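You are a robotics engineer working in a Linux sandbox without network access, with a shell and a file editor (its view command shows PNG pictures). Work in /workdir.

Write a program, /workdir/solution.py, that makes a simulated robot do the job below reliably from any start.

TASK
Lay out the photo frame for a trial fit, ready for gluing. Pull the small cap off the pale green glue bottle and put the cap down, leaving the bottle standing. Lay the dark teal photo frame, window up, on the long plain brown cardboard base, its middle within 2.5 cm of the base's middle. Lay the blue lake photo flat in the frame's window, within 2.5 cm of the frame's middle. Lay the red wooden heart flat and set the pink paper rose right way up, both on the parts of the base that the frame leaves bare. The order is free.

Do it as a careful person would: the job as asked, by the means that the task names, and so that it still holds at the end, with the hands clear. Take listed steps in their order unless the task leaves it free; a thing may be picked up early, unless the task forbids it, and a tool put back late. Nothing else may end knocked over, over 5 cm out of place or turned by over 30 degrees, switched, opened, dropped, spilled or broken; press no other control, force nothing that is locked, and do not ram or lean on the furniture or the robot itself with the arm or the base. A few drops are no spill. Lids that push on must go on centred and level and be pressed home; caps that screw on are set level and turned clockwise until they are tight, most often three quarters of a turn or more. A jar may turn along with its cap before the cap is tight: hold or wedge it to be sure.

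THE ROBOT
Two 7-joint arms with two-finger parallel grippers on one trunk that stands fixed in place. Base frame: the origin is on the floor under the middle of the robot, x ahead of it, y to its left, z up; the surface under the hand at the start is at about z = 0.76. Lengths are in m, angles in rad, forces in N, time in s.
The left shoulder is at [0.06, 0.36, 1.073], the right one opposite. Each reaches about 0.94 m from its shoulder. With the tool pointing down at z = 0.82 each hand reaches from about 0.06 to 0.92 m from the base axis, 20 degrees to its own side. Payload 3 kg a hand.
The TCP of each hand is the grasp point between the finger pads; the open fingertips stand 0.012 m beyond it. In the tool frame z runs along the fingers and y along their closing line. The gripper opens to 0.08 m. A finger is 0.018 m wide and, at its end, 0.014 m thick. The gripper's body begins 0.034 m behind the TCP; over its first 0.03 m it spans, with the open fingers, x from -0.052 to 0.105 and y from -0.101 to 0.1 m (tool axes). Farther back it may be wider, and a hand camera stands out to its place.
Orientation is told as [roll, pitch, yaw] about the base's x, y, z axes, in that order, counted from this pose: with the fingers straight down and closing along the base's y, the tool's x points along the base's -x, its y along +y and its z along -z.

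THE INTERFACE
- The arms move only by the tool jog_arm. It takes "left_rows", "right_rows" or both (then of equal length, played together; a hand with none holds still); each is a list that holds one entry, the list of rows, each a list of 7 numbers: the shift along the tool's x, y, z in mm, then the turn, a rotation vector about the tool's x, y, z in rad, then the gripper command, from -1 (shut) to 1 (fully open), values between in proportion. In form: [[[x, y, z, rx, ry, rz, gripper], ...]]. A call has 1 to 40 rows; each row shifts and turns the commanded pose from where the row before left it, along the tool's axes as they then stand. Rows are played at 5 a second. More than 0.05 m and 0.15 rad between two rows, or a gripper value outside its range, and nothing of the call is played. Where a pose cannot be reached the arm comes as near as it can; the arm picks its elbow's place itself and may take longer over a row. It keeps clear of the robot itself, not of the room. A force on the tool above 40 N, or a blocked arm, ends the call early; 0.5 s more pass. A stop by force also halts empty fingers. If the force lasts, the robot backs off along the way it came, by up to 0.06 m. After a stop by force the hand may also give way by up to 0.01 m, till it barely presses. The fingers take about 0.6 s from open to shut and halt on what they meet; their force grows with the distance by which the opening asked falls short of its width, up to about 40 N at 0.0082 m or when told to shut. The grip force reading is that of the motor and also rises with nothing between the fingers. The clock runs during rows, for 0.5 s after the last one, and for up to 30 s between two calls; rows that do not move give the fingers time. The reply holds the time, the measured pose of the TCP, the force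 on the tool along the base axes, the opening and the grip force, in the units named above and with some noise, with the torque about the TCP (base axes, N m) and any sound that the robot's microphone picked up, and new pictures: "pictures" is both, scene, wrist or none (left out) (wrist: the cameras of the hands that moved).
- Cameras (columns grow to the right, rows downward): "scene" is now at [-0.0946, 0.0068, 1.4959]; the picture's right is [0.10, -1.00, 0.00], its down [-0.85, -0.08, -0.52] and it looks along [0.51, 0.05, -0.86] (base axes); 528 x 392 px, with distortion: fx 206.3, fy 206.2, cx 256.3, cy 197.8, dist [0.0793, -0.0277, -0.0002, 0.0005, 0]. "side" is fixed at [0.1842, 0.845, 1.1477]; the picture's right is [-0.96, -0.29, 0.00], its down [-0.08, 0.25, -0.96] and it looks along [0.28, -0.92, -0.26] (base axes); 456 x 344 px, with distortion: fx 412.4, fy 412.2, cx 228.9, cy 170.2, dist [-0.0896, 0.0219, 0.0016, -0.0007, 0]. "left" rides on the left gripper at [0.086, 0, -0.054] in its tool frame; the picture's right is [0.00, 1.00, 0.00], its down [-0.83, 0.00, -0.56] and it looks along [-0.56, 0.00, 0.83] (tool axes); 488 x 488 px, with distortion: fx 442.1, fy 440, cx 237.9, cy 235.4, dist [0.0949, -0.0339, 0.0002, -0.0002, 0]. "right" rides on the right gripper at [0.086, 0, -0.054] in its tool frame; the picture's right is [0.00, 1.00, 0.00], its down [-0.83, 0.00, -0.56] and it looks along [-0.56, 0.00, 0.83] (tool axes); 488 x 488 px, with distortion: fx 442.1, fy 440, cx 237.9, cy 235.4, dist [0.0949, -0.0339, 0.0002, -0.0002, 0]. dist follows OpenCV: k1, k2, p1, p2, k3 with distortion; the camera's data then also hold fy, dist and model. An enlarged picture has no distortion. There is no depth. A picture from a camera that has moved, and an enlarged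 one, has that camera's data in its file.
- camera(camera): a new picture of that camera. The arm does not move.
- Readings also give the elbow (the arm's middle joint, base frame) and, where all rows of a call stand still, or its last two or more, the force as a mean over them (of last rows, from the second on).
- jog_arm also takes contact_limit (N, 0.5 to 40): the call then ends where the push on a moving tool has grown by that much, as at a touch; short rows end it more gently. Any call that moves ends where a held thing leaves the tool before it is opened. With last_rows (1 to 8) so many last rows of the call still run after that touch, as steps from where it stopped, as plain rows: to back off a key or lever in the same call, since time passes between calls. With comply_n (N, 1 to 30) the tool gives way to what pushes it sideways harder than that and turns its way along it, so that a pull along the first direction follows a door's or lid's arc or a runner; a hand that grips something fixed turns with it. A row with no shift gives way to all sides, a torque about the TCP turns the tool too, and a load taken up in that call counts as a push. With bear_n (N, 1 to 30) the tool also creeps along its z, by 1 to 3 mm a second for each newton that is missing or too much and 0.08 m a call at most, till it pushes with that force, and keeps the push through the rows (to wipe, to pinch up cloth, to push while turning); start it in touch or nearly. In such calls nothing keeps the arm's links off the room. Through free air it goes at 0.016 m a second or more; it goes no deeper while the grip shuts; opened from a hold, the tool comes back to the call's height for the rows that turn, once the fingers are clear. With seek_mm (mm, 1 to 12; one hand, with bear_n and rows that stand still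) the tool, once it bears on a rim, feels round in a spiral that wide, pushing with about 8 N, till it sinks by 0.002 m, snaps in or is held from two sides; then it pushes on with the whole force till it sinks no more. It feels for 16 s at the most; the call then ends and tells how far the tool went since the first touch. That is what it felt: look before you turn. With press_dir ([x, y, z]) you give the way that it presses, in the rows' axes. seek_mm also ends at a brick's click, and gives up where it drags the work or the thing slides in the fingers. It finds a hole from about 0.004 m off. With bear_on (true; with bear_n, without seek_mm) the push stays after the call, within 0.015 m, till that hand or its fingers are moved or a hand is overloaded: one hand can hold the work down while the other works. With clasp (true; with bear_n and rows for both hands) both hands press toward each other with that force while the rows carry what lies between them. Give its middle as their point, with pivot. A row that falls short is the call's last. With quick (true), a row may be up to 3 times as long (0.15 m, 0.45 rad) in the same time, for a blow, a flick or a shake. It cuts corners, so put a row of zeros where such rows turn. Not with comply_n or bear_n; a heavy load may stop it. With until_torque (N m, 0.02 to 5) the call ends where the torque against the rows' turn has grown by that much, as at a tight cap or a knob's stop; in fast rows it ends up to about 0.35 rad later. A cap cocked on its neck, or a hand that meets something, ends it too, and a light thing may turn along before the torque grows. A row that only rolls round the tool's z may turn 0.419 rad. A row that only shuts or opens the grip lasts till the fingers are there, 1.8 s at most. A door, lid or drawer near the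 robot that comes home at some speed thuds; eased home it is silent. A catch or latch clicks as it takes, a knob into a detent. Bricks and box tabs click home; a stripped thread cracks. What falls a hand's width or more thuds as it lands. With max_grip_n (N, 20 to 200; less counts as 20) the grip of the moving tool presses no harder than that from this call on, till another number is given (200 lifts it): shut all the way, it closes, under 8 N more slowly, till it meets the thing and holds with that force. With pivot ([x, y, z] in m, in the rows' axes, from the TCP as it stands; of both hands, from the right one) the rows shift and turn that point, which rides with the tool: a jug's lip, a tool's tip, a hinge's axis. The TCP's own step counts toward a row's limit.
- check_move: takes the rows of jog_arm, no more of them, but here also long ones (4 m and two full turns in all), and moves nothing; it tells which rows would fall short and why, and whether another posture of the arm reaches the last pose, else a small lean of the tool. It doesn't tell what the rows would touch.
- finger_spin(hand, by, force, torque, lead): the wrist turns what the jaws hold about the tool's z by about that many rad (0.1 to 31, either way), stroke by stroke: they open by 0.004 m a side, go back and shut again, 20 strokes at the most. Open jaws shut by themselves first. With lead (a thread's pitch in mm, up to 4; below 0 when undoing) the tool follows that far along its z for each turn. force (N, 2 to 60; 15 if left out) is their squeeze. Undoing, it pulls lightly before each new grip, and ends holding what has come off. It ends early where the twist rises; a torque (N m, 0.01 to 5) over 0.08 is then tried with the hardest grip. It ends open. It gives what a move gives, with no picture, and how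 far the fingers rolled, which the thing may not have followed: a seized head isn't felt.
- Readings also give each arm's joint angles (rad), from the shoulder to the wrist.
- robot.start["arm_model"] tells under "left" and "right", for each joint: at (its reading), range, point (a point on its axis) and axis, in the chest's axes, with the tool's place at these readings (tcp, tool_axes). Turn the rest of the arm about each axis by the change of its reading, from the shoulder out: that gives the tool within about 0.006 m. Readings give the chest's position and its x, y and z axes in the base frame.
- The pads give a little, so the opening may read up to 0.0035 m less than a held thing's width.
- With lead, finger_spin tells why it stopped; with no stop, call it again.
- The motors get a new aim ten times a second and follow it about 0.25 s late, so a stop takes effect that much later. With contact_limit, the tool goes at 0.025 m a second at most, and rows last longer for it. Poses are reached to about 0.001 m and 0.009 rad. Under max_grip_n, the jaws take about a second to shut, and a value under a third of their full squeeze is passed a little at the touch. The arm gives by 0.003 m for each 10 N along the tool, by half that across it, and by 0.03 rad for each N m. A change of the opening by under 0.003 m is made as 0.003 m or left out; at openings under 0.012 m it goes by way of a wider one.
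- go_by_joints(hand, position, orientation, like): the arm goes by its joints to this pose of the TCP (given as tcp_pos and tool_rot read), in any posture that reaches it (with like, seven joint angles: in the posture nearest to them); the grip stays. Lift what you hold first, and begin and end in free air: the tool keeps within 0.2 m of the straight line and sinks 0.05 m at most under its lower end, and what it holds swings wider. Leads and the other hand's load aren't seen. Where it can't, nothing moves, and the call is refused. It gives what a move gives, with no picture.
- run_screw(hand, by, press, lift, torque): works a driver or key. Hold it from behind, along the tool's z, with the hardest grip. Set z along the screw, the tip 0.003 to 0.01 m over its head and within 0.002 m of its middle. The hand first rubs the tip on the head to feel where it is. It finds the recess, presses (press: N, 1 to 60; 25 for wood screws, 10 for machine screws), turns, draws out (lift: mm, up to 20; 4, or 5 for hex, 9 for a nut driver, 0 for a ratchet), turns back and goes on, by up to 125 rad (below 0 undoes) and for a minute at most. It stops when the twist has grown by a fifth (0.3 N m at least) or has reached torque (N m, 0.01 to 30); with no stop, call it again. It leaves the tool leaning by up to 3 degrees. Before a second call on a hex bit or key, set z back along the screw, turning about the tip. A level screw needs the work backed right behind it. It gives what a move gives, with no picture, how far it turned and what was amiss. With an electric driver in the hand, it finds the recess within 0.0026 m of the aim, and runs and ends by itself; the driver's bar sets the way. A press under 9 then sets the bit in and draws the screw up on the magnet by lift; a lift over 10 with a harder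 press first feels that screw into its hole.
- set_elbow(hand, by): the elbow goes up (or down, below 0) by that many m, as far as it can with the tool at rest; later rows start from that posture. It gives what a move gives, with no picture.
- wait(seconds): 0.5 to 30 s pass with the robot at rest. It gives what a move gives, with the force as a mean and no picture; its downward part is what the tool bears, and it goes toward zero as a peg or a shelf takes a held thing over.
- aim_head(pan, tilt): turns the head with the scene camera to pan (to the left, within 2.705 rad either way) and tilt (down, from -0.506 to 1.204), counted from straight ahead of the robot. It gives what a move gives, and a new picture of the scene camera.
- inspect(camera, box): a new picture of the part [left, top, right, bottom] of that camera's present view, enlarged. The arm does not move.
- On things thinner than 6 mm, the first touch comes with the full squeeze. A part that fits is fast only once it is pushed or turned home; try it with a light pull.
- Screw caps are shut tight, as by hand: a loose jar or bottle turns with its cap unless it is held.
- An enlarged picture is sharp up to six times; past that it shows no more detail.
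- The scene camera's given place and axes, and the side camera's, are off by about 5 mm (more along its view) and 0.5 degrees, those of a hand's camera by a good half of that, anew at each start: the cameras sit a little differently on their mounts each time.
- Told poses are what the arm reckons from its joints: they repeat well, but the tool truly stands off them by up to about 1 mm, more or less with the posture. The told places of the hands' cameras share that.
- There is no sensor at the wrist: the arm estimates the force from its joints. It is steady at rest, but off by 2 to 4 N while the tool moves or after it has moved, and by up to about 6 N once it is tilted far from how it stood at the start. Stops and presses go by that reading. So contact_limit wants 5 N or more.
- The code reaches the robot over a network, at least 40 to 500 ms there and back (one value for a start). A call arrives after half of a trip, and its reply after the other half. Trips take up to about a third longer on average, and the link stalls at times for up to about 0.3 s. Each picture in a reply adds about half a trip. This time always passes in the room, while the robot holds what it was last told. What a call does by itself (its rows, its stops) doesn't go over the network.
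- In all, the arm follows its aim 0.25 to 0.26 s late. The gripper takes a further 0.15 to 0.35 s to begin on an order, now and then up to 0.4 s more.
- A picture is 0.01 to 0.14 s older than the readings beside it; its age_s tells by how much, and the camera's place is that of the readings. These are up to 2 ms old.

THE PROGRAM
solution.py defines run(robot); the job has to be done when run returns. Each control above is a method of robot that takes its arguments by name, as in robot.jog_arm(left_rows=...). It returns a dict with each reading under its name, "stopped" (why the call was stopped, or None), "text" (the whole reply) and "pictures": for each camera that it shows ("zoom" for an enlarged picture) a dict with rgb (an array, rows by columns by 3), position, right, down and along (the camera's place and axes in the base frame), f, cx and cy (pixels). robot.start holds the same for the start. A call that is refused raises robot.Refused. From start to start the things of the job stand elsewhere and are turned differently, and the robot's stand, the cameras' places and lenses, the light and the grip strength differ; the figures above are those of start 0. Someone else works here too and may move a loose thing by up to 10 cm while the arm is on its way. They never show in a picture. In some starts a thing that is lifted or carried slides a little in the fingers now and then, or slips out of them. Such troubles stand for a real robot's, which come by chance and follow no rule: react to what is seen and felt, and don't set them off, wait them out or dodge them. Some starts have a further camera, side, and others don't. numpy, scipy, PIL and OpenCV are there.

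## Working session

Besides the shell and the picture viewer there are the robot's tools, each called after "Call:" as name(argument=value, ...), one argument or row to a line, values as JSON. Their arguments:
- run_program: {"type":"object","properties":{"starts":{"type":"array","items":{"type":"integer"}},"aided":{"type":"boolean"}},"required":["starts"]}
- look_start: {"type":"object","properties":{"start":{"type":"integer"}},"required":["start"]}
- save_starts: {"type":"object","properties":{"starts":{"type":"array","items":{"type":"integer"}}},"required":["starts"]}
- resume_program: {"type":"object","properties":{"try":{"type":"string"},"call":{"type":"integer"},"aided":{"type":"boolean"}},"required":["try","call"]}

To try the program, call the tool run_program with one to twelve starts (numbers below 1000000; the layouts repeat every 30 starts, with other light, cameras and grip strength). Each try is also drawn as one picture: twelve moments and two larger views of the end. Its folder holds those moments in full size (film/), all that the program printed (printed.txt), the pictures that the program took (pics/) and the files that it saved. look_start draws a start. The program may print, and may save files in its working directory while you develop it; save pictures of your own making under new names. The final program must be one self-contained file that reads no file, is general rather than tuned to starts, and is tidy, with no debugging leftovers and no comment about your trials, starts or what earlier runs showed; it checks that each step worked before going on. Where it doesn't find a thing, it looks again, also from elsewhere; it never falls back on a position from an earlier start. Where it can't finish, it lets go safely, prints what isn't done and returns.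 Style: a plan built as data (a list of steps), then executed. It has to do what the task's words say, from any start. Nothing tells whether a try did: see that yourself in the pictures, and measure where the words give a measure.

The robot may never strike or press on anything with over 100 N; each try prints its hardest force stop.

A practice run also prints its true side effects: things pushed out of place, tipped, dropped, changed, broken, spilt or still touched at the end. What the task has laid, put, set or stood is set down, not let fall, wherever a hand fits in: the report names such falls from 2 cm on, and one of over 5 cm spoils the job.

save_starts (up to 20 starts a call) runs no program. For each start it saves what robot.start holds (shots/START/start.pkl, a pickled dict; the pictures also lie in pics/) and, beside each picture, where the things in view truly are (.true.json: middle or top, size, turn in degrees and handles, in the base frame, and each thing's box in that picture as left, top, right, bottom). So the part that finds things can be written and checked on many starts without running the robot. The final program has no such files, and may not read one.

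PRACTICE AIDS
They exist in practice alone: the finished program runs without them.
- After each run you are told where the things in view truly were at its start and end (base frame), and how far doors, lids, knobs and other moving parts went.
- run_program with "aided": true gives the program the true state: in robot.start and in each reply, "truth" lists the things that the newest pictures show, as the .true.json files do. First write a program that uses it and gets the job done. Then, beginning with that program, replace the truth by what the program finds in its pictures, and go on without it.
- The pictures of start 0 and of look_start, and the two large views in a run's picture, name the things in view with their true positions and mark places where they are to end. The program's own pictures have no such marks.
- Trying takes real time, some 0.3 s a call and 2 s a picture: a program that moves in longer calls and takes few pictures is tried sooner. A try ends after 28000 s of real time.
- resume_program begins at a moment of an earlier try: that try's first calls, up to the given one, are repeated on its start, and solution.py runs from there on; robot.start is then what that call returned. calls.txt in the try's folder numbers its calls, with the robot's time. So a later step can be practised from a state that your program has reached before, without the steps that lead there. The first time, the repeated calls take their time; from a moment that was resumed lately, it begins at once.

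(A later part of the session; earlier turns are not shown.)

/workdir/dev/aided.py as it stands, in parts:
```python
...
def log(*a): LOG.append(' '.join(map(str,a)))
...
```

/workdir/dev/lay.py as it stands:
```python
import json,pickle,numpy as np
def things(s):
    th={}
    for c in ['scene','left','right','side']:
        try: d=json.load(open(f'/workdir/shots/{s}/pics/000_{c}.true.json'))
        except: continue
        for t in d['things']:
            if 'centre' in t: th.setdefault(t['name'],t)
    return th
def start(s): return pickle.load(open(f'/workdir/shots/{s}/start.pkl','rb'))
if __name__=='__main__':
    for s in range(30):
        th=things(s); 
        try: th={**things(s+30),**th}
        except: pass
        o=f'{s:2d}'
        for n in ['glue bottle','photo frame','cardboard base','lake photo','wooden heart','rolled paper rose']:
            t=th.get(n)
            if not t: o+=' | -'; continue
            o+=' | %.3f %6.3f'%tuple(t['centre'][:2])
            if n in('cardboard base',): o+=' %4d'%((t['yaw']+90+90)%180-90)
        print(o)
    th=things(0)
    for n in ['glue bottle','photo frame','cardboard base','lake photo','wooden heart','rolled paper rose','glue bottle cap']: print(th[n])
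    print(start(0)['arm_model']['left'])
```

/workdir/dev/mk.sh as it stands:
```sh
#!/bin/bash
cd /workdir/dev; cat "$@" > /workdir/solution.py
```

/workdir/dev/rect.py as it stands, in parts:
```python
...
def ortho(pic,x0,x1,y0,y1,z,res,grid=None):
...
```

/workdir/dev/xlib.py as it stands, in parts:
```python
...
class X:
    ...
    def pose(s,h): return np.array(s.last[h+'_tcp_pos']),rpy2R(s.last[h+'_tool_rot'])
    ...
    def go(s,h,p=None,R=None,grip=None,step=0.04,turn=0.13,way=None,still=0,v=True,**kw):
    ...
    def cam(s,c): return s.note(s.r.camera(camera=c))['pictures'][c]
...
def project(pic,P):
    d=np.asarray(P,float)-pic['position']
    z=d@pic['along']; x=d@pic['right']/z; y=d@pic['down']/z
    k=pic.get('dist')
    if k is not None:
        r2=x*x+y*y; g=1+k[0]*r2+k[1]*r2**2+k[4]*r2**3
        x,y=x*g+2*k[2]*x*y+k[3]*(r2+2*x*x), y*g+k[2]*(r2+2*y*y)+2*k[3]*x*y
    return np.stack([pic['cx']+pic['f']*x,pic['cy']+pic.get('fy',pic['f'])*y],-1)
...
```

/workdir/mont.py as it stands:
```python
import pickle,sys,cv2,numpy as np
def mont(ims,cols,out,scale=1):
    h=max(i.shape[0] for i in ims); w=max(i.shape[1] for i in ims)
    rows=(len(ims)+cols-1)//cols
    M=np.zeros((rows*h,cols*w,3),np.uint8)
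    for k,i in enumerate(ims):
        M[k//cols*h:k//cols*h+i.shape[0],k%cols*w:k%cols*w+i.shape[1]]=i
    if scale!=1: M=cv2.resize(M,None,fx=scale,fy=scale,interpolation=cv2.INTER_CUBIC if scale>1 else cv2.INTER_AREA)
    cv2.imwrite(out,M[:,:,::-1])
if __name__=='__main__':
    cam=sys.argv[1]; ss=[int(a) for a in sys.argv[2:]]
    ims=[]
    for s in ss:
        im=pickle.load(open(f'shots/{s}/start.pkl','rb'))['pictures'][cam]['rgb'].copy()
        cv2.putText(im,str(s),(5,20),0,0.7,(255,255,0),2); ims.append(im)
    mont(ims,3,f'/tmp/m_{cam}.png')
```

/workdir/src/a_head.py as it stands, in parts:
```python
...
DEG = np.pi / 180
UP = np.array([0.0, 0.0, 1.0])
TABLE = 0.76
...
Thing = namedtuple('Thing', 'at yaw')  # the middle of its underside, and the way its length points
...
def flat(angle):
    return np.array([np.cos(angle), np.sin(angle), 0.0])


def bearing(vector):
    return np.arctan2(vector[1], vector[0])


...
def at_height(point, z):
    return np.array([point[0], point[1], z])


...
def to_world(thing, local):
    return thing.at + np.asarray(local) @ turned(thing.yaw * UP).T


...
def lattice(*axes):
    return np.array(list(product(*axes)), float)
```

```bash
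cd /workdir/runs; grep -h -B3 -A2 -i '40 N\|above 40\|force on the tool was\|overload' 012_start17/log.txt | cut -c1-260 | head -30; echo; awk '/STEP frame 0/,/STEP back/' 012_start1/log.txt | cut -c1-150 | head -34; echo;  awk '/STEP heart 0/,/STEP heart 1/' 012_start23/log.txt | cut -c1-150;  awk '/STEP frame 0/,/STEP photo/' 012_start22/log.txt | cut -c1-150
```

```text
  41 t=92.2 jog r n=16 p=[0.765, -0.1723, 0.8078] F=[0.0, -0.1, 0.6] op=0.0269  
  42 t=93.2 jog r n=2 p=[0.7643, -0.1724, 0.7909] F=[0.5, -0.4, 2.3] op=0.0269  
  43 t=94.7 jog r n=4 p=[0.7657, -0.1736, 0.7826] F=[-1.4, -3.0, 4.8] op=0.0269  
  44 t=95.9 jog r n=2 p=[0.766, -0.1734, 0.7829] F=[0.6, -2.5, 1.4] op=0.0367 stopped in row 1 (right hand): the force on the tool passed its limit at 40 N (the readings are from after the stop); the commanded pose is now the measured one 
  45 t=97.3 jog r n=4 p=[0.7661, -0.1735, 0.8323] F=[-0.5, 1.3, -1.6] op=0.0409  
  46 t=99.5 jog r n=6 p=[0.6297, -0.2898, 0.9918] F=[1.3, -0.2, -1.2] op=0.0798  
--
  48 t=101.7 jog r n=6 p=[0.468, -0.3326, 0.8606] F=[-0.7, -1.7, 2.2] op=0.0798  
 seen rose [ 0.477 -0.321  0.76 ] -66
  50 t=103.8 jog r n=6 p=[0.4769, -0.3213, 0.7886] F=[-0.1, -2.6, 0.8] op=0.043  
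  51 t=105.9 jog r n=7 p=[0.4768, -0.3211, 0.7725] F=[-0.6, -1.4, -0.2] op=0.043 stopped in row 7 (right hand): the force on the tool passed its limit at 40 N (the readings are from after the stop); the commanded pose is now the measured one 
  52 t=106.7 jog r n=1 p=[0.4772, -0.321, 0.7735] F=[-0.5, -1.4, 1.0] op=0.043  
  53 t=109.2 jog r n=4 p=[0.4771, -0.3211, 0.7735] F=[-0.5, -1.5, 1.0] op=0.0227  

STEP frame 0
  59 t=129.2 jog r n=9 p=[0.4245, -0.0357, 0.9249] F=[0.3, 2.2, -2.6] op=0.0801  
 seen frame [ 0.363 -0.037  0.76 ] 0
  61 t=132.4 jog r n=9 p=[0.3631, 0.0083, 0.7901] F=[-1.7, 2.5, -1.1] op=0.04  
  62 t=134.3 jog r n=5 p=[0.3635, 0.0071, 0.7782] F=[-1.3, 4.0, -1.3] op=0.04  
  63 t=137.1 jog r n=4 p=[0.3636, 0.0071, 0.7783] F=[-1.4, 2.2, -1.0] op=0.021  
  64 t=141.8 jog r n=23 p=[0.4769, -0.1988, 0.8118] F=[-0.3, 1.6, -2.3] op=0.0132 stopped in row 20 (right hand): the held thing left the tool; the co
SETBACK the right hand did not get there: stopped in row 20 (right hand): the held thing left the tool; the commanded pose is now the measured one
  65 t=144.2 jog r n=18 p=[0.477, -0.1991, 0.7949] F=[0.3, 2.6, 0.3] op=0.0003 stopped in row 8 (right hand): the force on the tool changed by as much
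  66 t=145.5 jog r n=2 p=[0.4769, -0.1988, 0.798] F=[0.0, 2.0, -3.5] op=0.0003  
  67 t=146.9 jog r n=13 p=[0.4768, -0.1991, 0.7949] F=[0.2, 2.7, -0.5] op=0.0003 stopped in row 3 (right hand): the force on the tool changed by as mu
  68 t=147.9 jog r n=1 p=[0.477, -0.199, 0.7959] F=[0.0, 1.3, -2.7] op=0.0003  
  69 t=149.3 jog r n=2 p=[0.477, -0.199, 0.7958] F=[-0.1, 1.4, -2.7] op=0.0165  
  70 t=150.8 jog r n=3 p=[0.4767, -0.199, 0.8257] F=[-1.7, 2.3, -2.6] op=0.0165  
STEP frame 1
  71 t=152.8 jog r n=4 p=[0.5349, -0.2465, 0.9363] F=[-0.8, 2.2, -0.3] op=0.0801  
 seen frame [ 0.465 -0.231  0.76 ] -2
  73 t=156.4 jog r n=10 p=[0.4669, -0.1863, 0.7895] F=[0.4, 3.3, -2.4] op=0.04  
  74 t=157.8 jog r n=4 p=[0.4668, -0.1863, 0.7875] F=[0.5, 3.1, -0.6] op=0.04 stopped in row 3 (right hand): the force on the tool changed by as much 
  75 t=158.8 jog r n=1 p=[0.4671, -0.1863, 0.79] F=[-0.5, 3.8, -1.7] op=0.04  
  76 t=160.2 jog r n=5 p=[0.4667, -0.186, 0.7872] F=[0.5, 1.9, -1.0] op=0.04 stopped in row 3 (right hand): the force on the tool changed by as much a
SETBACK the fingers came down on the frame
  77 t=161.7 jog r n=3 p=[0.4666, -0.1866, 0.8169] F=[-0.4, 1.4, -1.4] op=0.04  
STEP photo 0
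  78 t=164.2 jog r n=8 p=[0.2578, 0.0208, 0.8898] F=[1.4, 1.9, -1.4] op=0.0801  
  80 t=167.9 jog r n=10 p=[0.6388, -0.0552, 0.8872] F=[0.6, 1.8, -1.6] op=0.0801  
 seen photo [ 0.6  -0.06  0.76] 7
  82 t=170.8 jog r n=7 p=[0.6058, -0.0594, 0.7856] F=[-0.8, 2.9, -2.1] op=0.0244  
  83 t=173.1 jog r n=7 p=[0.6058, -0.0589, 0.7736] F=[0.2, 1.7, -1.0] op=0.0244 stopped in row 7 (right hand): the force on the tool changed by as muc
  84 t=181.9 jog r n=40 p=[0.3069, 0.0058, 0.7733] F=[0.6, 2.6, 4.3] op=0.0244  
  85 t=184.3 jog r n=8 p=[0.2454, 0.0193, 0.7735] F=[2.7, 2.2, 4.3] op=0.0244  
  86 t=186.0 jog r n=4 p=[0.245, 0.0189, 0.8009] F=[1.2, 2.2, -3.0] op=0.0244  
  87 t=189.1 jog r n=11 p=[0.5179, -0.2617, 0.9251] F=[-0.9, 3.6, -2.9] op=0.0795  
 seen frame [ 0.465 -0.23   0.76 ] -2

STEP heart 0
  36 t=71.9 jog r n=6 p=[0.6577, -0.2007, 0.8566] F=[0.5, 0.4, 0.0] op=0.0798  
 seen heart [ 0.647 -0.19   0.76 ] 90
  38 t=73.9 jog r n=6 p=[0.6501, -0.1883, 0.789] F=[1.2, 0.6, 0.9] op=0.0499  
  39 t=75.7 jog r n=7 p=[0.6504, -0.1877, 0.7763] F=[-0.5, -2.4, -1.5] op=0.0499 stopped in row 6 (right hand): the force on the tool changed by as mu
SETBACK the fingers came down on something beside the heart
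  40 t=76.9 jog r n=3 p=[0.6505, -0.1875, 0.8071] F=[0.7, -0.5, -2.6] op=0.0499  
STEP heart 1
STEP frame 0
  61 t=134.3 jog r n=12 p=[0.6272, -0.0242, 0.9265] F=[1.6, -2.1, -0.7] op=0.08  
 seen frame [ 0.567 -0.024  0.76 ] 0
  63 t=137.4 jog r n=9 p=[0.567, 0.0216, 0.7903] F=[-0.4, -1.9, 1.8] op=0.04  
  64 t=139.2 jog r n=5 p=[0.5673, 0.021, 0.7773] F=[0.8, -1.8, 2.7] op=0.04  
  65 t=141.6 jog r n=4 p=[0.5673, 0.021, 0.7773] F=[0.8, -1.9, 2.7] op=0.0212  
  66 t=147.6 jog r n=28 p=[0.7373, -0.2771, 0.8116] F=[1.1, -1.3, 0.1] op=0.0016 stopped in row 27 (right hand): the held thing left the tool; the com
SETBACK the right hand did not get there: stopped in row 27 (right hand): the held thing left the tool; the commanded pose is now the measured one
  67 t=150.8 jog r n=18 p=[0.738, -0.2776, 0.7828] F=[0.8, -0.7, 1.4] op=0.0 stopped in row 12 (right hand): the force on the tool changed by as much 
  68 t=151.8 jog r n=1 p=[0.7372, -0.2772, 0.7852] F=[0.2, -2.1, -0.1] op=0.0  
  69 t=153.2 jog r n=9 p=[0.737, -0.2773, 0.7828] F=[0.6, -1.2, 0.9] op=0.0 stopped in row 3 (right hand): the force on the tool changed by as much as
  70 t=154.2 jog r n=1 p=[0.7374, -0.2774, 0.7838] F=[0.6, -1.2, 0.1] op=0.0  
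  71 t=155.7 jog r n=2 p=[0.7373, -0.2774, 0.7838] F=[0.6, -1.3, 0.1] op=0.016  
  72 t=157.3 jog r n=4 p=[0.7376, -0.2772, 0.8136] F=[0.6, -0.2, -1.4] op=0.016  
STEP frame 1
  73 t=159.2 jog r n=4 p=[0.6631, -0.2916, 0.9364] F=[1.8, -1.2, -0.6] op=0.0796  
 seen frame [ 0.672 -0.23   0.759] 238
  75 t=162.2 jog r n=9 p=[0.7111, -0.2539, 0.7932] F=[-1.4, -1.5, 9.9] op=0.04  
  76 t=163.6 jog r n=6 p=[0.7108, -0.2542, 0.7934] F=[1.0, -1.1, 2.5] op=0.0396 stopped in row 3 (right hand): the force on the tool changed by as muc
  77 t=164.5 jog r n=1 p=[0.7105, -0.2537, 0.7955] F=[1.4, -1.0, 0.2] op=0.0396  
  78 t=165.9 jog r n=7 p=[0.7112, -0.2538, 0.7932] F=[-0.3, -1.1, 1.7] op=0.0396 stopped in row 3 (right hand): the force on the tool changed by as mu
SETBACK the fingers came down on the frame
  79 t=167.3 jog r n=3 p=[0.7098, -0.2539, 0.8239] F=[1.1, -3.4, -1.7] op=0.0396  
STEP photo 0
```

```bash
cd /workdir; cat > dev/shots.py <<'EOF'
import sys,pickle,cv2,numpy as np
sys.path.insert(0,'/workdir')
from mont import mont
def load(run):
    S=pickle.load(open(f'/workdir/runs/{run}/shots.pkl','rb'))
    for s in S: s['pic']['rgb']=cv2.imdecode(s['png'],1); s['run']=run
    return S
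def lab(s):
    im=s['pic']['rgb'].copy(); cv2.putText(im,f"{s['run'][:3]}/{s['run'][9:]} {s['call']} {s['tag']}",(5,24),0,0.8,(255,255,0),2); return im
if __name__=='__main__':
    ims=[]
    for a in sys.argv[3:]:
        run,*sel=a.split(':'); 
        for s in load(run):
            if not sel or s['tag'] in sel or str(s['call']) in sel or s['cam'] in sel: ims.append(lab(s))
    mont(ims,int(sys.argv[1]),'/tmp/m.png',float(sys.argv[2]))
EOF
python3 dev/shots.py 6 0.55 012_start1
```

```text
(no output)
```

View /tmp/m.png

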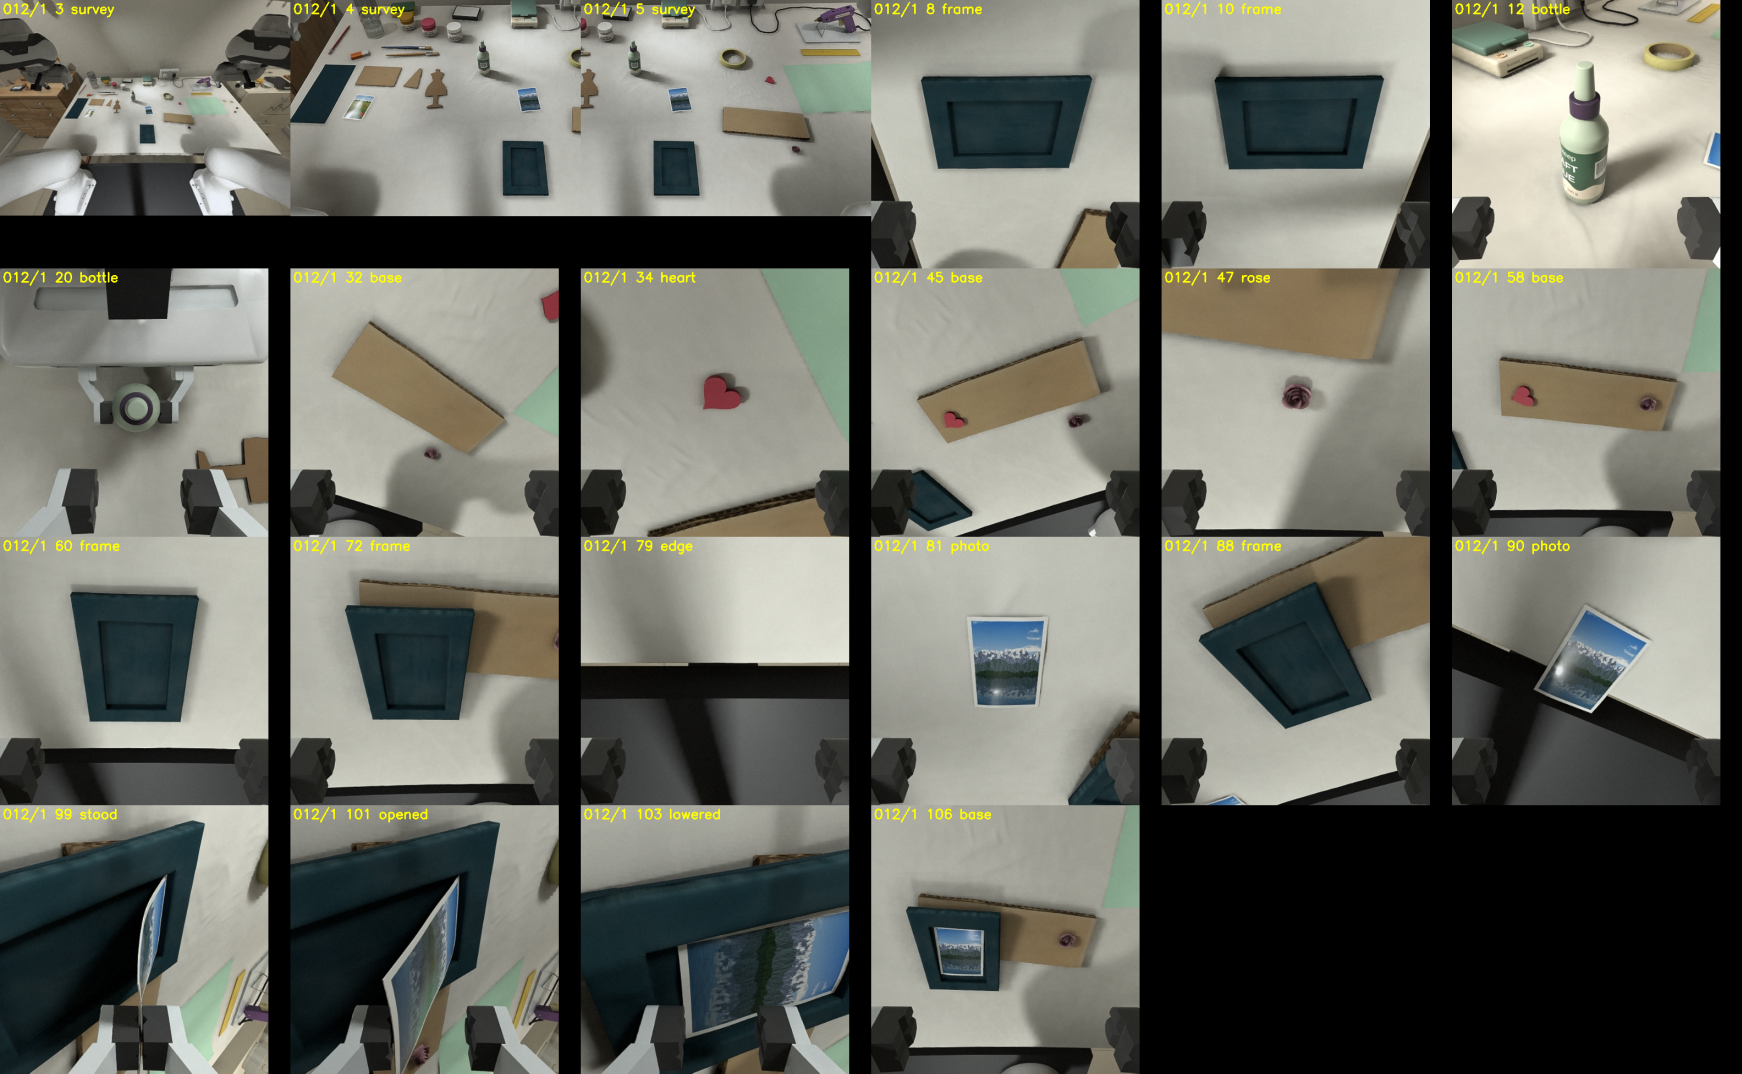

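```bash
cd /workdir/runs; for r in 011_start0 012_start*; do f=$r/log.txt; [ -f $f ] || f=$r/printed.txt; echo $r; awk '/STEP frame 0/,/STEP photo/' $f | grep -A6 -m1 'n=5 p=.*0.77' | cut -c1-95 | sed -n 2,5p; done; for r in 012_start*; do echo $r $(grep -o 'op=0.0[0-9]*' $r/log.txt | uniq | cut -c4- | tr '\n' ' ' | cut -c1-330); done
```

```text
011_start0
  74 t=150.7 jog r n=4 p=[0.4636, -0.0042, 0.778] F=[1.2, 1.6, 1.8] op=0.0187  
  75 t=154.8 jog r n=16 p=[0.4967, -0.1863, 0.8127] F=[-1.6, 0.8, 0.0] op=0.0187  
  76 t=156.1 jog r n=2 p=[0.4968, -0.1857, 0.7958] F=[0.3, -0.6, -0.1] op=0.0187  
  77 t=157.8 jog r n=4 p=[0.4976, -0.1857, 0.7882] F=[0.3, -1.6, 1.3] op=0.0187 stopped in row 
012_start1
  63 t=137.1 jog r n=4 p=[0.3636, 0.0071, 0.7783] F=[-1.4, 2.2, -1.0] op=0.021  
  64 t=141.8 jog r n=23 p=[0.4769, -0.1988, 0.8118] F=[-0.3, 1.6, -2.3] op=0.0132 stopped in ro
SETBACK the right hand did not get there: stopped in row 20 (right hand): the held thing left t
  65 t=144.2 jog r n=18 p=[0.477, -0.1991, 0.7949] F=[0.3, 2.6, 0.3] op=0.0003 stopped in row 8
012_start17
  65 t=129.4 jog r n=4 p=[0.598, -0.004, 0.7773] F=[0.1, 0.0, 2.2] op=0.0185  
  66 t=134.0 jog r n=19 p=[0.726, -0.188, 0.8137] F=[1.9, -0.7, 0.3] op=0.0185  
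  67 t=135.1 jog r n=2 p=[0.7263, -0.1875, 0.7966] F=[-1.0, -0.2, 2.4] op=0.0185  
  68 t=136.5 jog r n=4 p=[0.7264, -0.187, 0.7874] F=[-0.2, -0.6, 3.7] op=0.0185  
012_start19
  74 t=149.3 jog r n=4 p=[0.4572, -0.1788, 0.7785] F=[-0.9, -0.9, 1.1] op=0.0187  
  75 t=153.2 jog r n=16 p=[0.6281, -0.2571, 0.812] F=[-0.6, -0.6, -0.3] op=0.0187  
  76 t=154.3 jog r n=2 p=[0.6293, -0.2567, 0.7957] F=[-0.3, -0.4, 1.2] op=0.0187  
  77 t=156.2 jog r n=4 p=[0.6291, -0.2569, 0.7885] F=[-1.0, 0.1, 0.1] op=0.0187 stopped in row 
012_start22
  65 t=141.6 jog r n=4 p=[0.5673, 0.021, 0.7773] F=[0.8, -1.9, 2.7] op=0.0212  
  66 t=147.6 jog r n=28 p=[0.7373, -0.2771, 0.8116] F=[1.1, -1.3, 0.1] op=0.0016 stopped in row
SETBACK the right hand did not get there: stopped in row 27 (right hand): the held thing left t
  67 t=150.8 jog r n=18 p=[0.738, -0.2776, 0.7828] F=[0.8, -0.7, 1.4] op=0.0 stopped in row 12 
012_start23
  72 t=130.4 jog r n=4 p=[0.319, -0.0032, 0.7783] F=[0.1, -1.8, -0.7] op=0.0212  
  73 t=134.0 jog r n=15 p=[0.479, -0.0659, 0.8121] F=[-2.2, -1.7, -1.6] op=0.0209  
  74 t=134.9 jog r n=2 p=[0.4786, -0.0671, 0.7961] F=[0.2, -3.5, -1.1] op=0.0209  
  75 t=136.5 jog r n=4 p=[0.4791, -0.0666, 0.7885] F=[0.2, -0.3, 1.0] op=0.0209 stopped in row 
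012_start4
012_start1 0.0801 0.0378 0.0347 0.0126 0.0123 0.0353 0.0798 0.0498 0.0269 0.0409 0.0801 0.0431 0.0232 0.0372 0.0801 0.04 0.021 0.0132 0.0003 0.0165 0.0801 0.04 0.0801 0.0244 0.0795 0.0017 0.0297 0.0795 0.0378 0.0798 0.0795 0.0798
012_start17 0.0801 0.0378 0.035 0.0129 0.0119 0.035 0.0801 0.05 0.0269 0.0367 0.0409 0.0798 0.043 0.0227 0.0367 0.0801 0.0399 0.0185 0.0357 0.0801 0.0241 0.0801 0.0018 0.0297 0.0801 0.0374 0.0801
012_start19 0.0801 0.0377 0.0348 0.0127 0.0346 0.0796 0.0494 0.0 0.0161 0.0798 0.0499 0.0281 0.0421 0.0801 0.0429 0.0231 0.0372 0.0796 0.0395 0.0187 0.0356 0.0798 0.0239 0.0798 0.0016 0.0296 0.0801 0.0377 0.0796 0.0801 0.0796
012_start22 0.08 0.0376 0.0348 0.0132 0.0352 0.08 0.05 0.0268 0.0408 0.08 0.0428 0.0224 0.0368 0.08 0.04 0.0212 0.0016 0.0 0.016 0.0796 0.04 0.0396 0.0796 0.024 0.08 0.0016 0.0296 0.0796 0.0376 0.08 0.0796 0.08
012_start23 0.08 0.0377 0.0345 0.0124 0.0354 0.0798 0.0499 0.0798 0.0499 0.0269 0.0407 0.0798 0.0428 0.0235 0.0375 0.08 0.04 0.0212 0.0209 0.0361 0.08 0.0237 0.08 0.0016 0.0297 0.0796 0.0377 0.08 0.0796 0.08
012_start4 0.08 0.0377 0.035 0.0138 0.0347 0.0796 0.0497 0.0269 0.0409 0.08 0.043 0.0225 0.0366 0.0796 0.0396 0.0186 0.0357 0.08 0.0237 0.0798 0.0016 0.0294 0.0798 0.0377 0.0798
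```

```bash
cd /workdir/dev; python3 - <<'EOF'
from shots import *
from rect import ortho
ims=[]
for run in ('012_start1','012_start23'):
  for s in load(run):
    if s['tag']=='frame' and s['call']<72:
        at,yaw=s['truth']['frame']; p={k:(np.array(v) if isinstance(v,list) else v) for k,v in s['pic'].items()}
        im=ortho(p,at[0]-0.09,at[0]+0.09,at[1]-0.07,at[1]+0.07,0.77,0.00035)
        ims.append(np.clip(im.astype(float)*2.6,0,255).astype(np.uint8))
mont(ims[:4],4,'/tmp/m.png')
EOF
```

```text
(no output)
```

View /tmp/m.png

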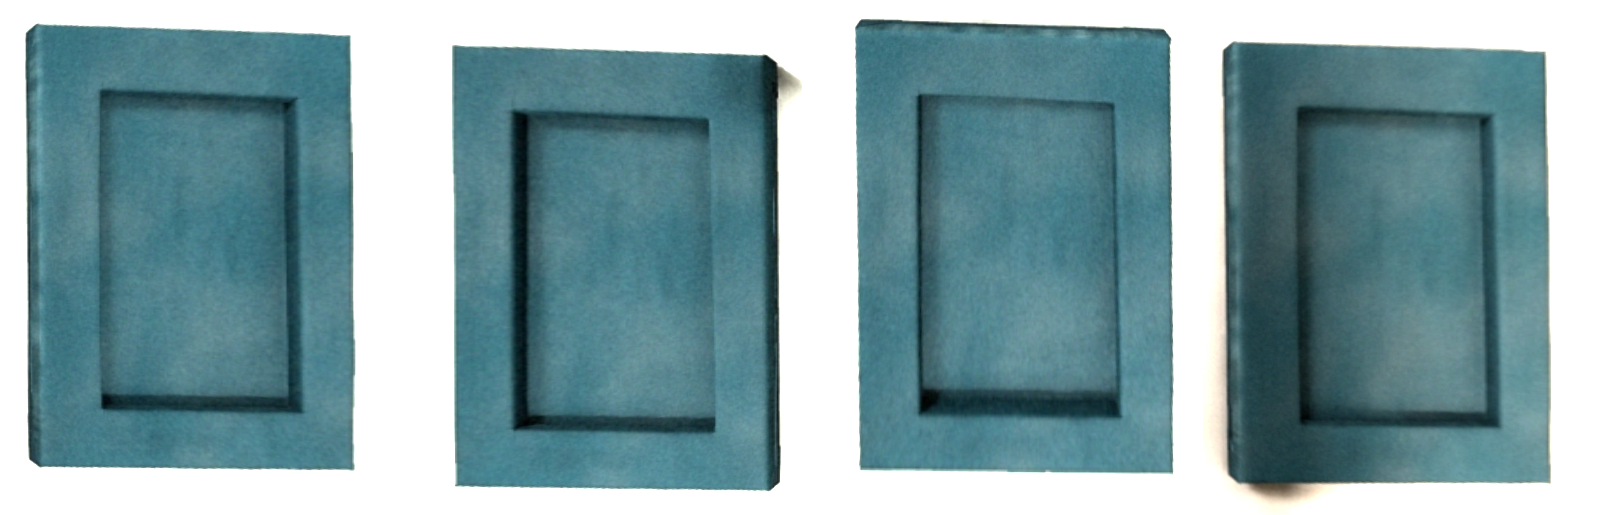

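```bash
cd /workdir/dev; cat > e9.py <<'EOF'
def run(robot):
    x=X(robot); h='right'; T=x.truth; x.cam('right')
    def st(tag):
        x.cam('right'); f=T['photo frame']; print(tag,x.last['t'],'tcp',x.last['right_tcp_pos'],'op',x.last['right_opening'],'gf',x.last['right_grip_force'],f['centre'],f['yaw'],f['tilt'],f['foot_top_z'])
    R=x.pose(h)[1]
    for side,force in ((1,20),(1,200),(-1,20),(-1,200)):
        c=np.array(T['photo frame']['centre']); g=np.array([c[0],c[1]+side*0.045,0.778])
        x.go(h,g+[0,0,0.03],R,grip=0,v=False); x.go(h,g,R,step=0.006,v=False)
        x.grip[h]=-1; x.go(h,still=3,max_grip_n=force,v=False); st(f'{side} {force} grip')
        r=x.go(h,g+[0,0,0.03],R,step=0.015,v=False); st('  lifted')
        for k in range(2):
            r=x.go(h,way=[(g+[0.09,0,0.03],R),(g+[0.0,0,0.03],R),(g+[0.09,0,0.03],R),(g+[0.0,0,0.03],R)],step=0.015,v=False); st('  carried '+str(r['stopped'])[:20])
        x.go(h,g+[0,0,0.001],R,step=0.006,v=False); x.grip[h]=0; x.go(h,still=2,v=False); x.go(h,g+[0,0,0.06],R,v=False); x.cam('right')
EOF
./mk.sh xlib.py e9.py
```

```text
(no output)
```

Call:
resume_program(
  try="012_start1",
  call=60,
  aided=true,
)

```text
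start 1: the program ran to its end; ended at 235 s after 57 calls; force stops 2, the hardest at 40 N; side effects: glue bottle was pushed out of place; glue bottle is still touched; picture: runs/013_start1/film.png
truly, at the start (base frame, m): glue bottle middle [0.726, 0.083, 0.824], turned 149.0 degrees; photo frame middle [0.363, -0.037, 0.765], turned -90.0 degrees; cardboard base top [0.503, -0.298, 0.77], turned 174.0 degrees; lake photo middle [0.6, -0.06, 0.761], its own corners [[0.548, -0.034, 0.76], [0.556, -0.098, 0.76], [0.652, -0.086, 0.76], [0.644, -0.023, 0.76]], 100% lying open; wooden heart middle [0.678, -0.354, 0.762], turned -167.0 degrees; cardboard base middle [0.504, -0.296, 0.765], turned 177.0 degrees; rolled paper rose middle [0.412, -0.364, 0.766], turned 61.0 degrees; glue bottle cap middle [0.726, 0.083, 0.88], turned 149.0 degrees; cardboard dress cut-out middle [0.655, 0.235, 0.762], turned -85.0 degrees; cardboard strut middle [0.7, 0.31, 0.762], turned -102.0 degrees; masking tape roll middle [0.78, -0.25, 0.769], turned -90.0 degrees; green paper sheet middle [0.65, -0.568, 0.762], its own corners [[0.541, -0.423, 0.761], [0.549, -0.718, 0.77], [0.759, -0.711, 0.774], [0.751, -0.417, 0.761]], 100% lying open; glue brush middle [0.816, 0.343, 0.765], turned -86.0 degrees; glue pot lid middle [0.915, 0.2, 0.807], turned -90.0 degrees; marked backing board middle [0.71, 0.435, 0.762], turned -4.0 degrees; poppies photo middle [0.575, 0.46, 0.762], its own corners [[0.532, 0.499, 0.76], [0.522, 0.436, 0.76], [0.618, 0.421, 0.76], [0.628, 0.484, 0.76]], 100% lying open
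truly, at the end (base frame, m): glue bottle middle [0.5, 0.301, 0.824], turned 114.0 degrees; photo frame middle [0.405, -0.029, 0.765], turned -90.0 degrees; cardboard base top [0.503, -0.298, 0.77], turned 174.0 degrees; lake photo middle [0.6, -0.06, 0.761], its own corners [[0.548, -0.034, 0.76], [0.556, -0.098, 0.76], [0.652, -0.086, 0.76], [0.644, -0.023, 0.76]], 100% lying open; wooden heart middle [0.509, -0.211, 0.772], turned -164.0 degrees; cardboard base middle [0.504, -0.296, 0.765], turned 177.0 degrees; rolled paper rose middle [0.5, -0.382, 0.776], turned 62.0 degrees; glue bottle cap middle [0.448, 0.271, 0.771], turned 114.0 degrees; cardboard dress cut-out middle [0.655, 0.235, 0.762], turned -85.0 degrees; poppies photo middle [0.575, 0.46, 0.762], its own corners [[0.532, 0.499, 0.76], [0.522, 0.436, 0.76], [0.618, 0.421, 0.76], [0.628, 0.484, 0.76]], 100% lying open; cardboard strut middle [0.7, 0.31, 0.762], turned -102.0 degrees; marked backing board middle [0.71, 0.435, 0.762], turned -4.0 degrees; glue brush middle [0.816, 0.343, 0.765], turned -86.0 degrees; teal cover paper middle [0.64, 0.59, 0.76], its own corners [[0.516, 0.651, 0.762], [0.51, 0.542, 0.762], [0.764, 0.528, 0.762], [0.77, 0.638, 0.762]], 100% lying open; paint brush middle [0.854, 0.373, 0.765], turned -93.0 degrees; eraser middle [0.815, 0.53, 0.766], turned -65.0 degrees
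1 20 grip 136.3 tcp [0.3637, 0.0077, 0.7773] op 0.021 gf 17.1 [0.363, -0.037, 0.765] -90.0 0 [0.76, 0.771]
  lifted 138.3 tcp [0.3627, 0.0083, 0.8083] op 0.021 gf 17.1 [0.361, -0.036, 0.796] -90.0 1 [0.79, 0.803]
  carried stopped in row 18 (r 143.2 tcp [0.4328, 0.0079, 0.8079] op 0.0081 gf 0.3 [0.405, -0.037, 0.765] -90.0 0 [0.76, 0.77]
  carried None 148.6 tcp [0.363, 0.0078, 0.8087] op 0.0006 gf 0.1 [0.405, -0.037, 0.765] -90.0 0 [0.76, 0.77]
1 200 grip 160.7 tcp [0.4055, 0.0073, 0.778] op 0.0207 gf 43.6 [0.405, -0.037, 0.765] -90.0 0 [0.76, 0.771]
  lifted 162.6 tcp [0.4049, 0.0076, 0.808] op 0.0207 gf 43.8 [0.404, -0.037, 0.796] -90.0 0 [0.79, 0.802]
  carried None 169.2 tcp [0.4057, 0.0086, 0.8083] op 0.0207 gf 44.1 [0.405, -0.036, 0.796] -90.0 0 [0.79, 0.802]
  carried None 175.3 tcp [0.4048, 0.008, 0.8082] op 0.0207 gf 43.8 [0.404, -0.036, 0.795] -90.0 0 [0.79, 0.801]
-1 20 grip 187.8 tcp [0.4042, -0.081, 0.7778] op 0.0185 gf 22.0 [0.404, -0.035, 0.765] -90.0 0 [0.76, 0.77]
  lifted 189.8 tcp [0.4043, -0.0811, 0.8082] op 0.0185 gf 21.4 [0.405, -0.035, 0.796] -90.0 0 [0.79, 0.801]
  carried None 196.0 tcp [0.4033, -0.08, 0.8087] op 0.0185 gf 21.8 [0.404, -0.034, 0.796] -91.0 0 [0.791, 0.802]
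  carried None 202.4 tcp [0.4046, -0.0811, 0.808] op 0.0185 gf 21.4 [0.405, -0.035, 0.795] -90.0 0 [0.79, 0.801]
-1 200 grip 213.6 tcp [0.4037, -0.0805, 0.7782] op 0.0182 gf 44.5 [0.404, -0.035, 0.765] -90.0 0 [0.76, 0.771]
  lifted 215.6 tcp [0.4036, -0.0798, 0.8077] op 0.0 gf 34.6 [0.405, -0.033, 0.765] -90.0 0 [0.76, 0.77]
  carried None 221.9 tcp [0.4037, -0.0801, 0.8086] op 0.0 gf 34.2 [0.405, -0.033, 0.765] -90.0 0 [0.76, 0.77]
  carried None 228.2 tcp [0.4044, -0.0797, 0.808] op 0.0 gf 34.7 [0.405, -0.033, 0.765] -90.0 0 [0.76, 0.77]
```

```bash
cd /workdir/dev; cat > stats.py <<'EOF'
import glob,os
exec(open('/workdir/src/a_head.py').read())
from xlib import project
import lay, shots
NAMES={'bottle':'glue bottle','frame':'photo frame','base':'cardboard base','photo':'lake photo','heart':'wooden heart','rose':'rolled paper rose'}
def arr(p): return {k:(np.array(v) if isinstance(v,list) else v) for k,v in p.items()}
def feats(p):
    rgb=cv2.GaussianBlur(p['rgb'].astype(np.float32),(0,0),0.8)
    L=np.log(rgb+8)
    g=lattice(np.arange(0.3,0.95,0.01),np.arange(-0.45,0.4,0.01),[0.76]); uv=project(p,g); H,W=rgb.shape[:2]
    ok=(uv[:,0]>0)&(uv[:,0]<W-1)&(uv[:,1]>0)&(uv[:,1]<H-1)&((g-p['position'])@p['along']>0.02)
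    v=L[uv[ok,1].astype(int),uv[ok,0].astype(int)]
    if len(v)<30: return None
    b=v.sum(1); lo,hi=np.percentile(b,[60,90]); w=np.median(v[(b>=lo)&(b<=hi)],0)
    L=L-w; return np.dstack([L[...,0]-L[...,1],L[...,2]-L[...,1],L[...,1]]),w
def regions(T,cam):
    o={}
    def g(n,xs,ys,z): return to_world(T[n],lattice(xs,ys,[z]))
    ls=np.linspace
    if 'frame' in T: o['frame']=g('frame',ls(-.065,.065,9),ls(-.045,.045,7),.01)
    if 'base' in T: o['base']=g('base',ls(-.05,.05,9),ls(-.03,.03,7),.01)
    if 'heart' in T: o['heart']=g('heart',ls(-.003,.004,4),ls(-.004,.004,4),.004)
    if 'rose' in T: o['rose']=g('rose',ls(-.006,.006,5),ls(-.006,.006,5),.008)
    if 'photo' in T:
        for k,(a,b) in {'sky':(.03,.04),'snow':(.012,.022),'mid':(-.008,.008),'refl':(-.025,-.012),'lake':(-.04,-.03)}.items(): o[k]=g('photo',ls(a,b,4),ls(-.022,.022,7),.001)
    if 'bottle' in T:
        b=T['bottle'].at; d=flat(bearing(cam-b)); n=np.cross(UP,d)
        for k,z,r in(('collar',.102,.011),('label',.045,.0195),('body',.074,.0195)): o[k]=np.array([b+UP*(z+dz)+r*(d*np.cos(a)+n*np.sin(a)) for a in ls(-.6,.6,5) for dz in(-.002,0,.002)])
    return o
R={}
for run in sorted(glob.glob('/workdir/runs/01[12]_*')):
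    for s in shots.load(os.path.basename(run)):
        p=arr(s['pic'])
        if s['cam']=='scene' or s['tag'] not in('survey','frame','base','heart','rose','photo','bottle'): continue
        T={k:Thing(*v) for k,v in s['truth'].items() if v and (k==s['tag'] or s['cam']=='zoom') and v[0][2]<0.765 and k!='cap'}
        if s['tag']=='base' and s['call']>62: continue
        if s['tag']=='bottle' and s['cam']=='right': continue
        f=feats(p)
        if f is None: continue
        F,w=f; H,W=F.shape[:2]
        if s['tag']!='survey' and s['tag']!='base' or s['cam']=='zoom' or 1:
          for k,P in regions(T,p['position']).items():
            uv=project(p,P)
            if s['cam']=='zoom' and k in('heart','rose','collar','body','label','snow','sky','mid','refl','lake'): continue
            if (uv>0).all() and (uv<[W-1,H-1]).all(): R.setdefault(k,[]).append(np.median(F[uv[:,1].astype(int),uv[:,0].astype(int)],0))
        R.setdefault('white',[]).append([w[0]-w[1],w[2]-w[1],w[1]])
for s in range(40):
    st=lay.start(s); th=lay.things(s)
    T={k:Thing(at_height(th[n]['centre'],TABLE),(th[n].get('yaw',-83)+90)*DEG) for k,n in NAMES.items() if n in th}
    for c in('left','right'):
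        p=arr(st['pictures'][c]); f=feats(p)
        if f is None: continue
        F,w=f; H,W=F.shape[:2]
        for k,P in regions(T,p['position']).items():
            uv=project(p,P)
            if (uv>0).all() and (uv<[W-1,H*0.73]).all(): R.setdefault(k+'_s',[]).append(np.median(F[uv[:,1].astype(int),uv[:,0].astype(int)],0))
        R.setdefault('white_s',[]).append([w[0]-w[1],w[2]-w[1],w[1]])
np.set_printoptions(precision=2,suppress=True,linewidth=170)
for k in sorted(R):
    v=np.array(R[k]); q=np.percentile(v,[0,10,50,90,100],axis=0); print(f'{k:9s}{len(v):3d} r',q[:,0],'b',q[:,1],'l',q[:,2])
EOF
python3 stats.py; python3 shots.py 4 0.85 012_start4:zoom 012_start17:zoom 012_start19:zoom 012_start22:zoom 012_start23:zoom 011_start0:zoom
```

```text
base      28 r [0.12 0.12 0.13 0.14 0.14] b [-0.25 -0.24 -0.23 -0.22 -0.22] l [-0.52 -0.49 -0.43 -0.41 -0.37]
base_s    29 r [0.12 0.13 0.14 0.14 0.15] b [-0.24 -0.23 -0.22 -0.22 -0.21] l [-0.51 -0.47 -0.43 -0.38 -0.37]
body       7 r [-0.07 -0.07 -0.07 -0.07 -0.07] b [-0.11 -0.09 -0.08 -0.07 -0.07] l [-0.7  -0.51 -0.31 -0.21 -0.19]
body_s    29 r [-0.18 -0.1  -0.07 -0.05 -0.04] b [-0.13 -0.12 -0.11 -0.08 -0.07] l [-0.95 -0.75 -0.58 -0.43 -0.27]
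collar     7 r [0.13 0.13 0.14 0.16 0.17] b [0.17 0.19 0.22 0.26 0.27] l [-1.44 -1.38 -1.19 -1.13 -1.06]
collar_s  22 r [-0.03  0.03  0.11  0.13  0.14] b [-0.06 -0.02  0.13  0.2   0.24] l [-1.51 -1.48 -1.39 -1.14 -0.92]
frame     39 r [-0.43 -0.42 -0.4  -0.38 -0.37] b [0.1  0.12 0.13 0.14 0.14] l [-1.67 -1.44 -1.29 -1.22 -1.14]
frame_s    1 r [-0.41 -0.41 -0.41 -0.41 -0.41] b [0.12 0.12 0.12 0.12 0.12] l [-1.34 -1.34 -1.34 -1.34 -1.34]
heart     10 r [0.66 0.68 0.84 0.86 0.88] b [0.11 0.14 0.18 0.19 0.2 ] l [-1.1  -1.08 -1.04 -0.94 -0.87]
heart_s   35 r [0.81 0.83 0.87 0.89 0.9 ] b [0.17 0.18 0.19 0.19 0.2 ] l [-1.32 -1.28 -1.16 -1.04 -0.98]
label      7 r [-0.23 -0.22 -0.15 -0.   -0.  ] b [-0.14 -0.14 -0.11  0.01  0.03] l [-0.91 -0.88 -0.7  -0.45 -0.15]
label_s   32 r [-0.27 -0.17 -0.13 -0.03 -0.  ] b [-0.14 -0.12 -0.09 -0.03  0.  ] l [-1.03 -0.94 -0.81 -0.59 -0.41]
lake      14 r [-0.36 -0.33 -0.21 -0.14 -0.13] b [0.11 0.12 0.18 0.23 0.29] l [-1.1  -0.96 -0.76 -0.52 -0.41]
lake_s    28 r [-0.32 -0.31 -0.25 -0.2  -0.17] b [0.14 0.15 0.18 0.22 0.23] l [-1.06 -0.74 -0.7  -0.65 -0.58]
mid       14 r [-0.22 -0.21 -0.19 -0.12 -0.05] b [0.03 0.03 0.06 0.07 0.11] l [-1.07 -0.97 -0.84 -0.61 -0.44]
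mid_s     27 r [-0.25 -0.23 -0.2  -0.17 -0.16] b [0.02 0.03 0.04 0.07 0.07] l [-1.03 -0.94 -0.84 -0.76 -0.63]
refl      14 r [-0.27 -0.26 -0.21 -0.14 -0.05] b [0.06 0.07 0.1  0.12 0.2 ] l [-1.21 -1.17 -0.99 -0.63 -0.38]
refl_s    29 r [-0.29 -0.26 -0.23 -0.21 -0.2 ] b [0.06 0.08 0.11 0.14 0.15] l [-1.17 -1.07 -0.94 -0.84 -0.8 ]
rose       8 r [0.25 0.27 0.3  0.35 0.38] b [0.05 0.06 0.09 0.09 0.09] l [-1.85 -1.57 -1.25 -0.94 -0.58]
rose_s    13 r [0.   0.26 0.29 0.32 0.33] b [-0.    0.05  0.08  0.1   0.1 ] l [-1.99 -1.66 -1.21 -0.75 -0.08]
sky       14 r [-0.47 -0.46 -0.41 -0.37 -0.33] b [0.31 0.31 0.33 0.39 0.41] l [-0.57 -0.54 -0.42 -0.36 -0.35]
sky_s     32 r [-0.46 -0.42 -0.37 -0.33 -0.32] b [0.27 0.27 0.32 0.36 0.38] l [-0.49 -0.42 -0.33 -0.26 -0.23]
snow      14 r [-0.13 -0.12 -0.09 -0.05 -0.04] b [0.08 0.09 0.12 0.16 0.18] l [-0.45 -0.31 -0.19 -0.17 -0.08]
snow_s    29 r [-0.14 -0.12 -0.08 -0.07 -0.07] b [0.09 0.1  0.11 0.13 0.16] l [-0.33 -0.28 -0.18 -0.12 -0.07]
white    105 r [-0.01 -0.    0.03  0.07  0.11] b [-0.16 -0.14 -0.08 -0.06 -0.04] l [5.   5.15 5.27 5.38 5.51]
white_s   80 r [-0.12 -0.02  0.01  0.05  0.06] b [-0.14 -0.09 -0.06 -0.04  0.  ] l [4.92 5.15 5.3  5.42 5.51]
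```

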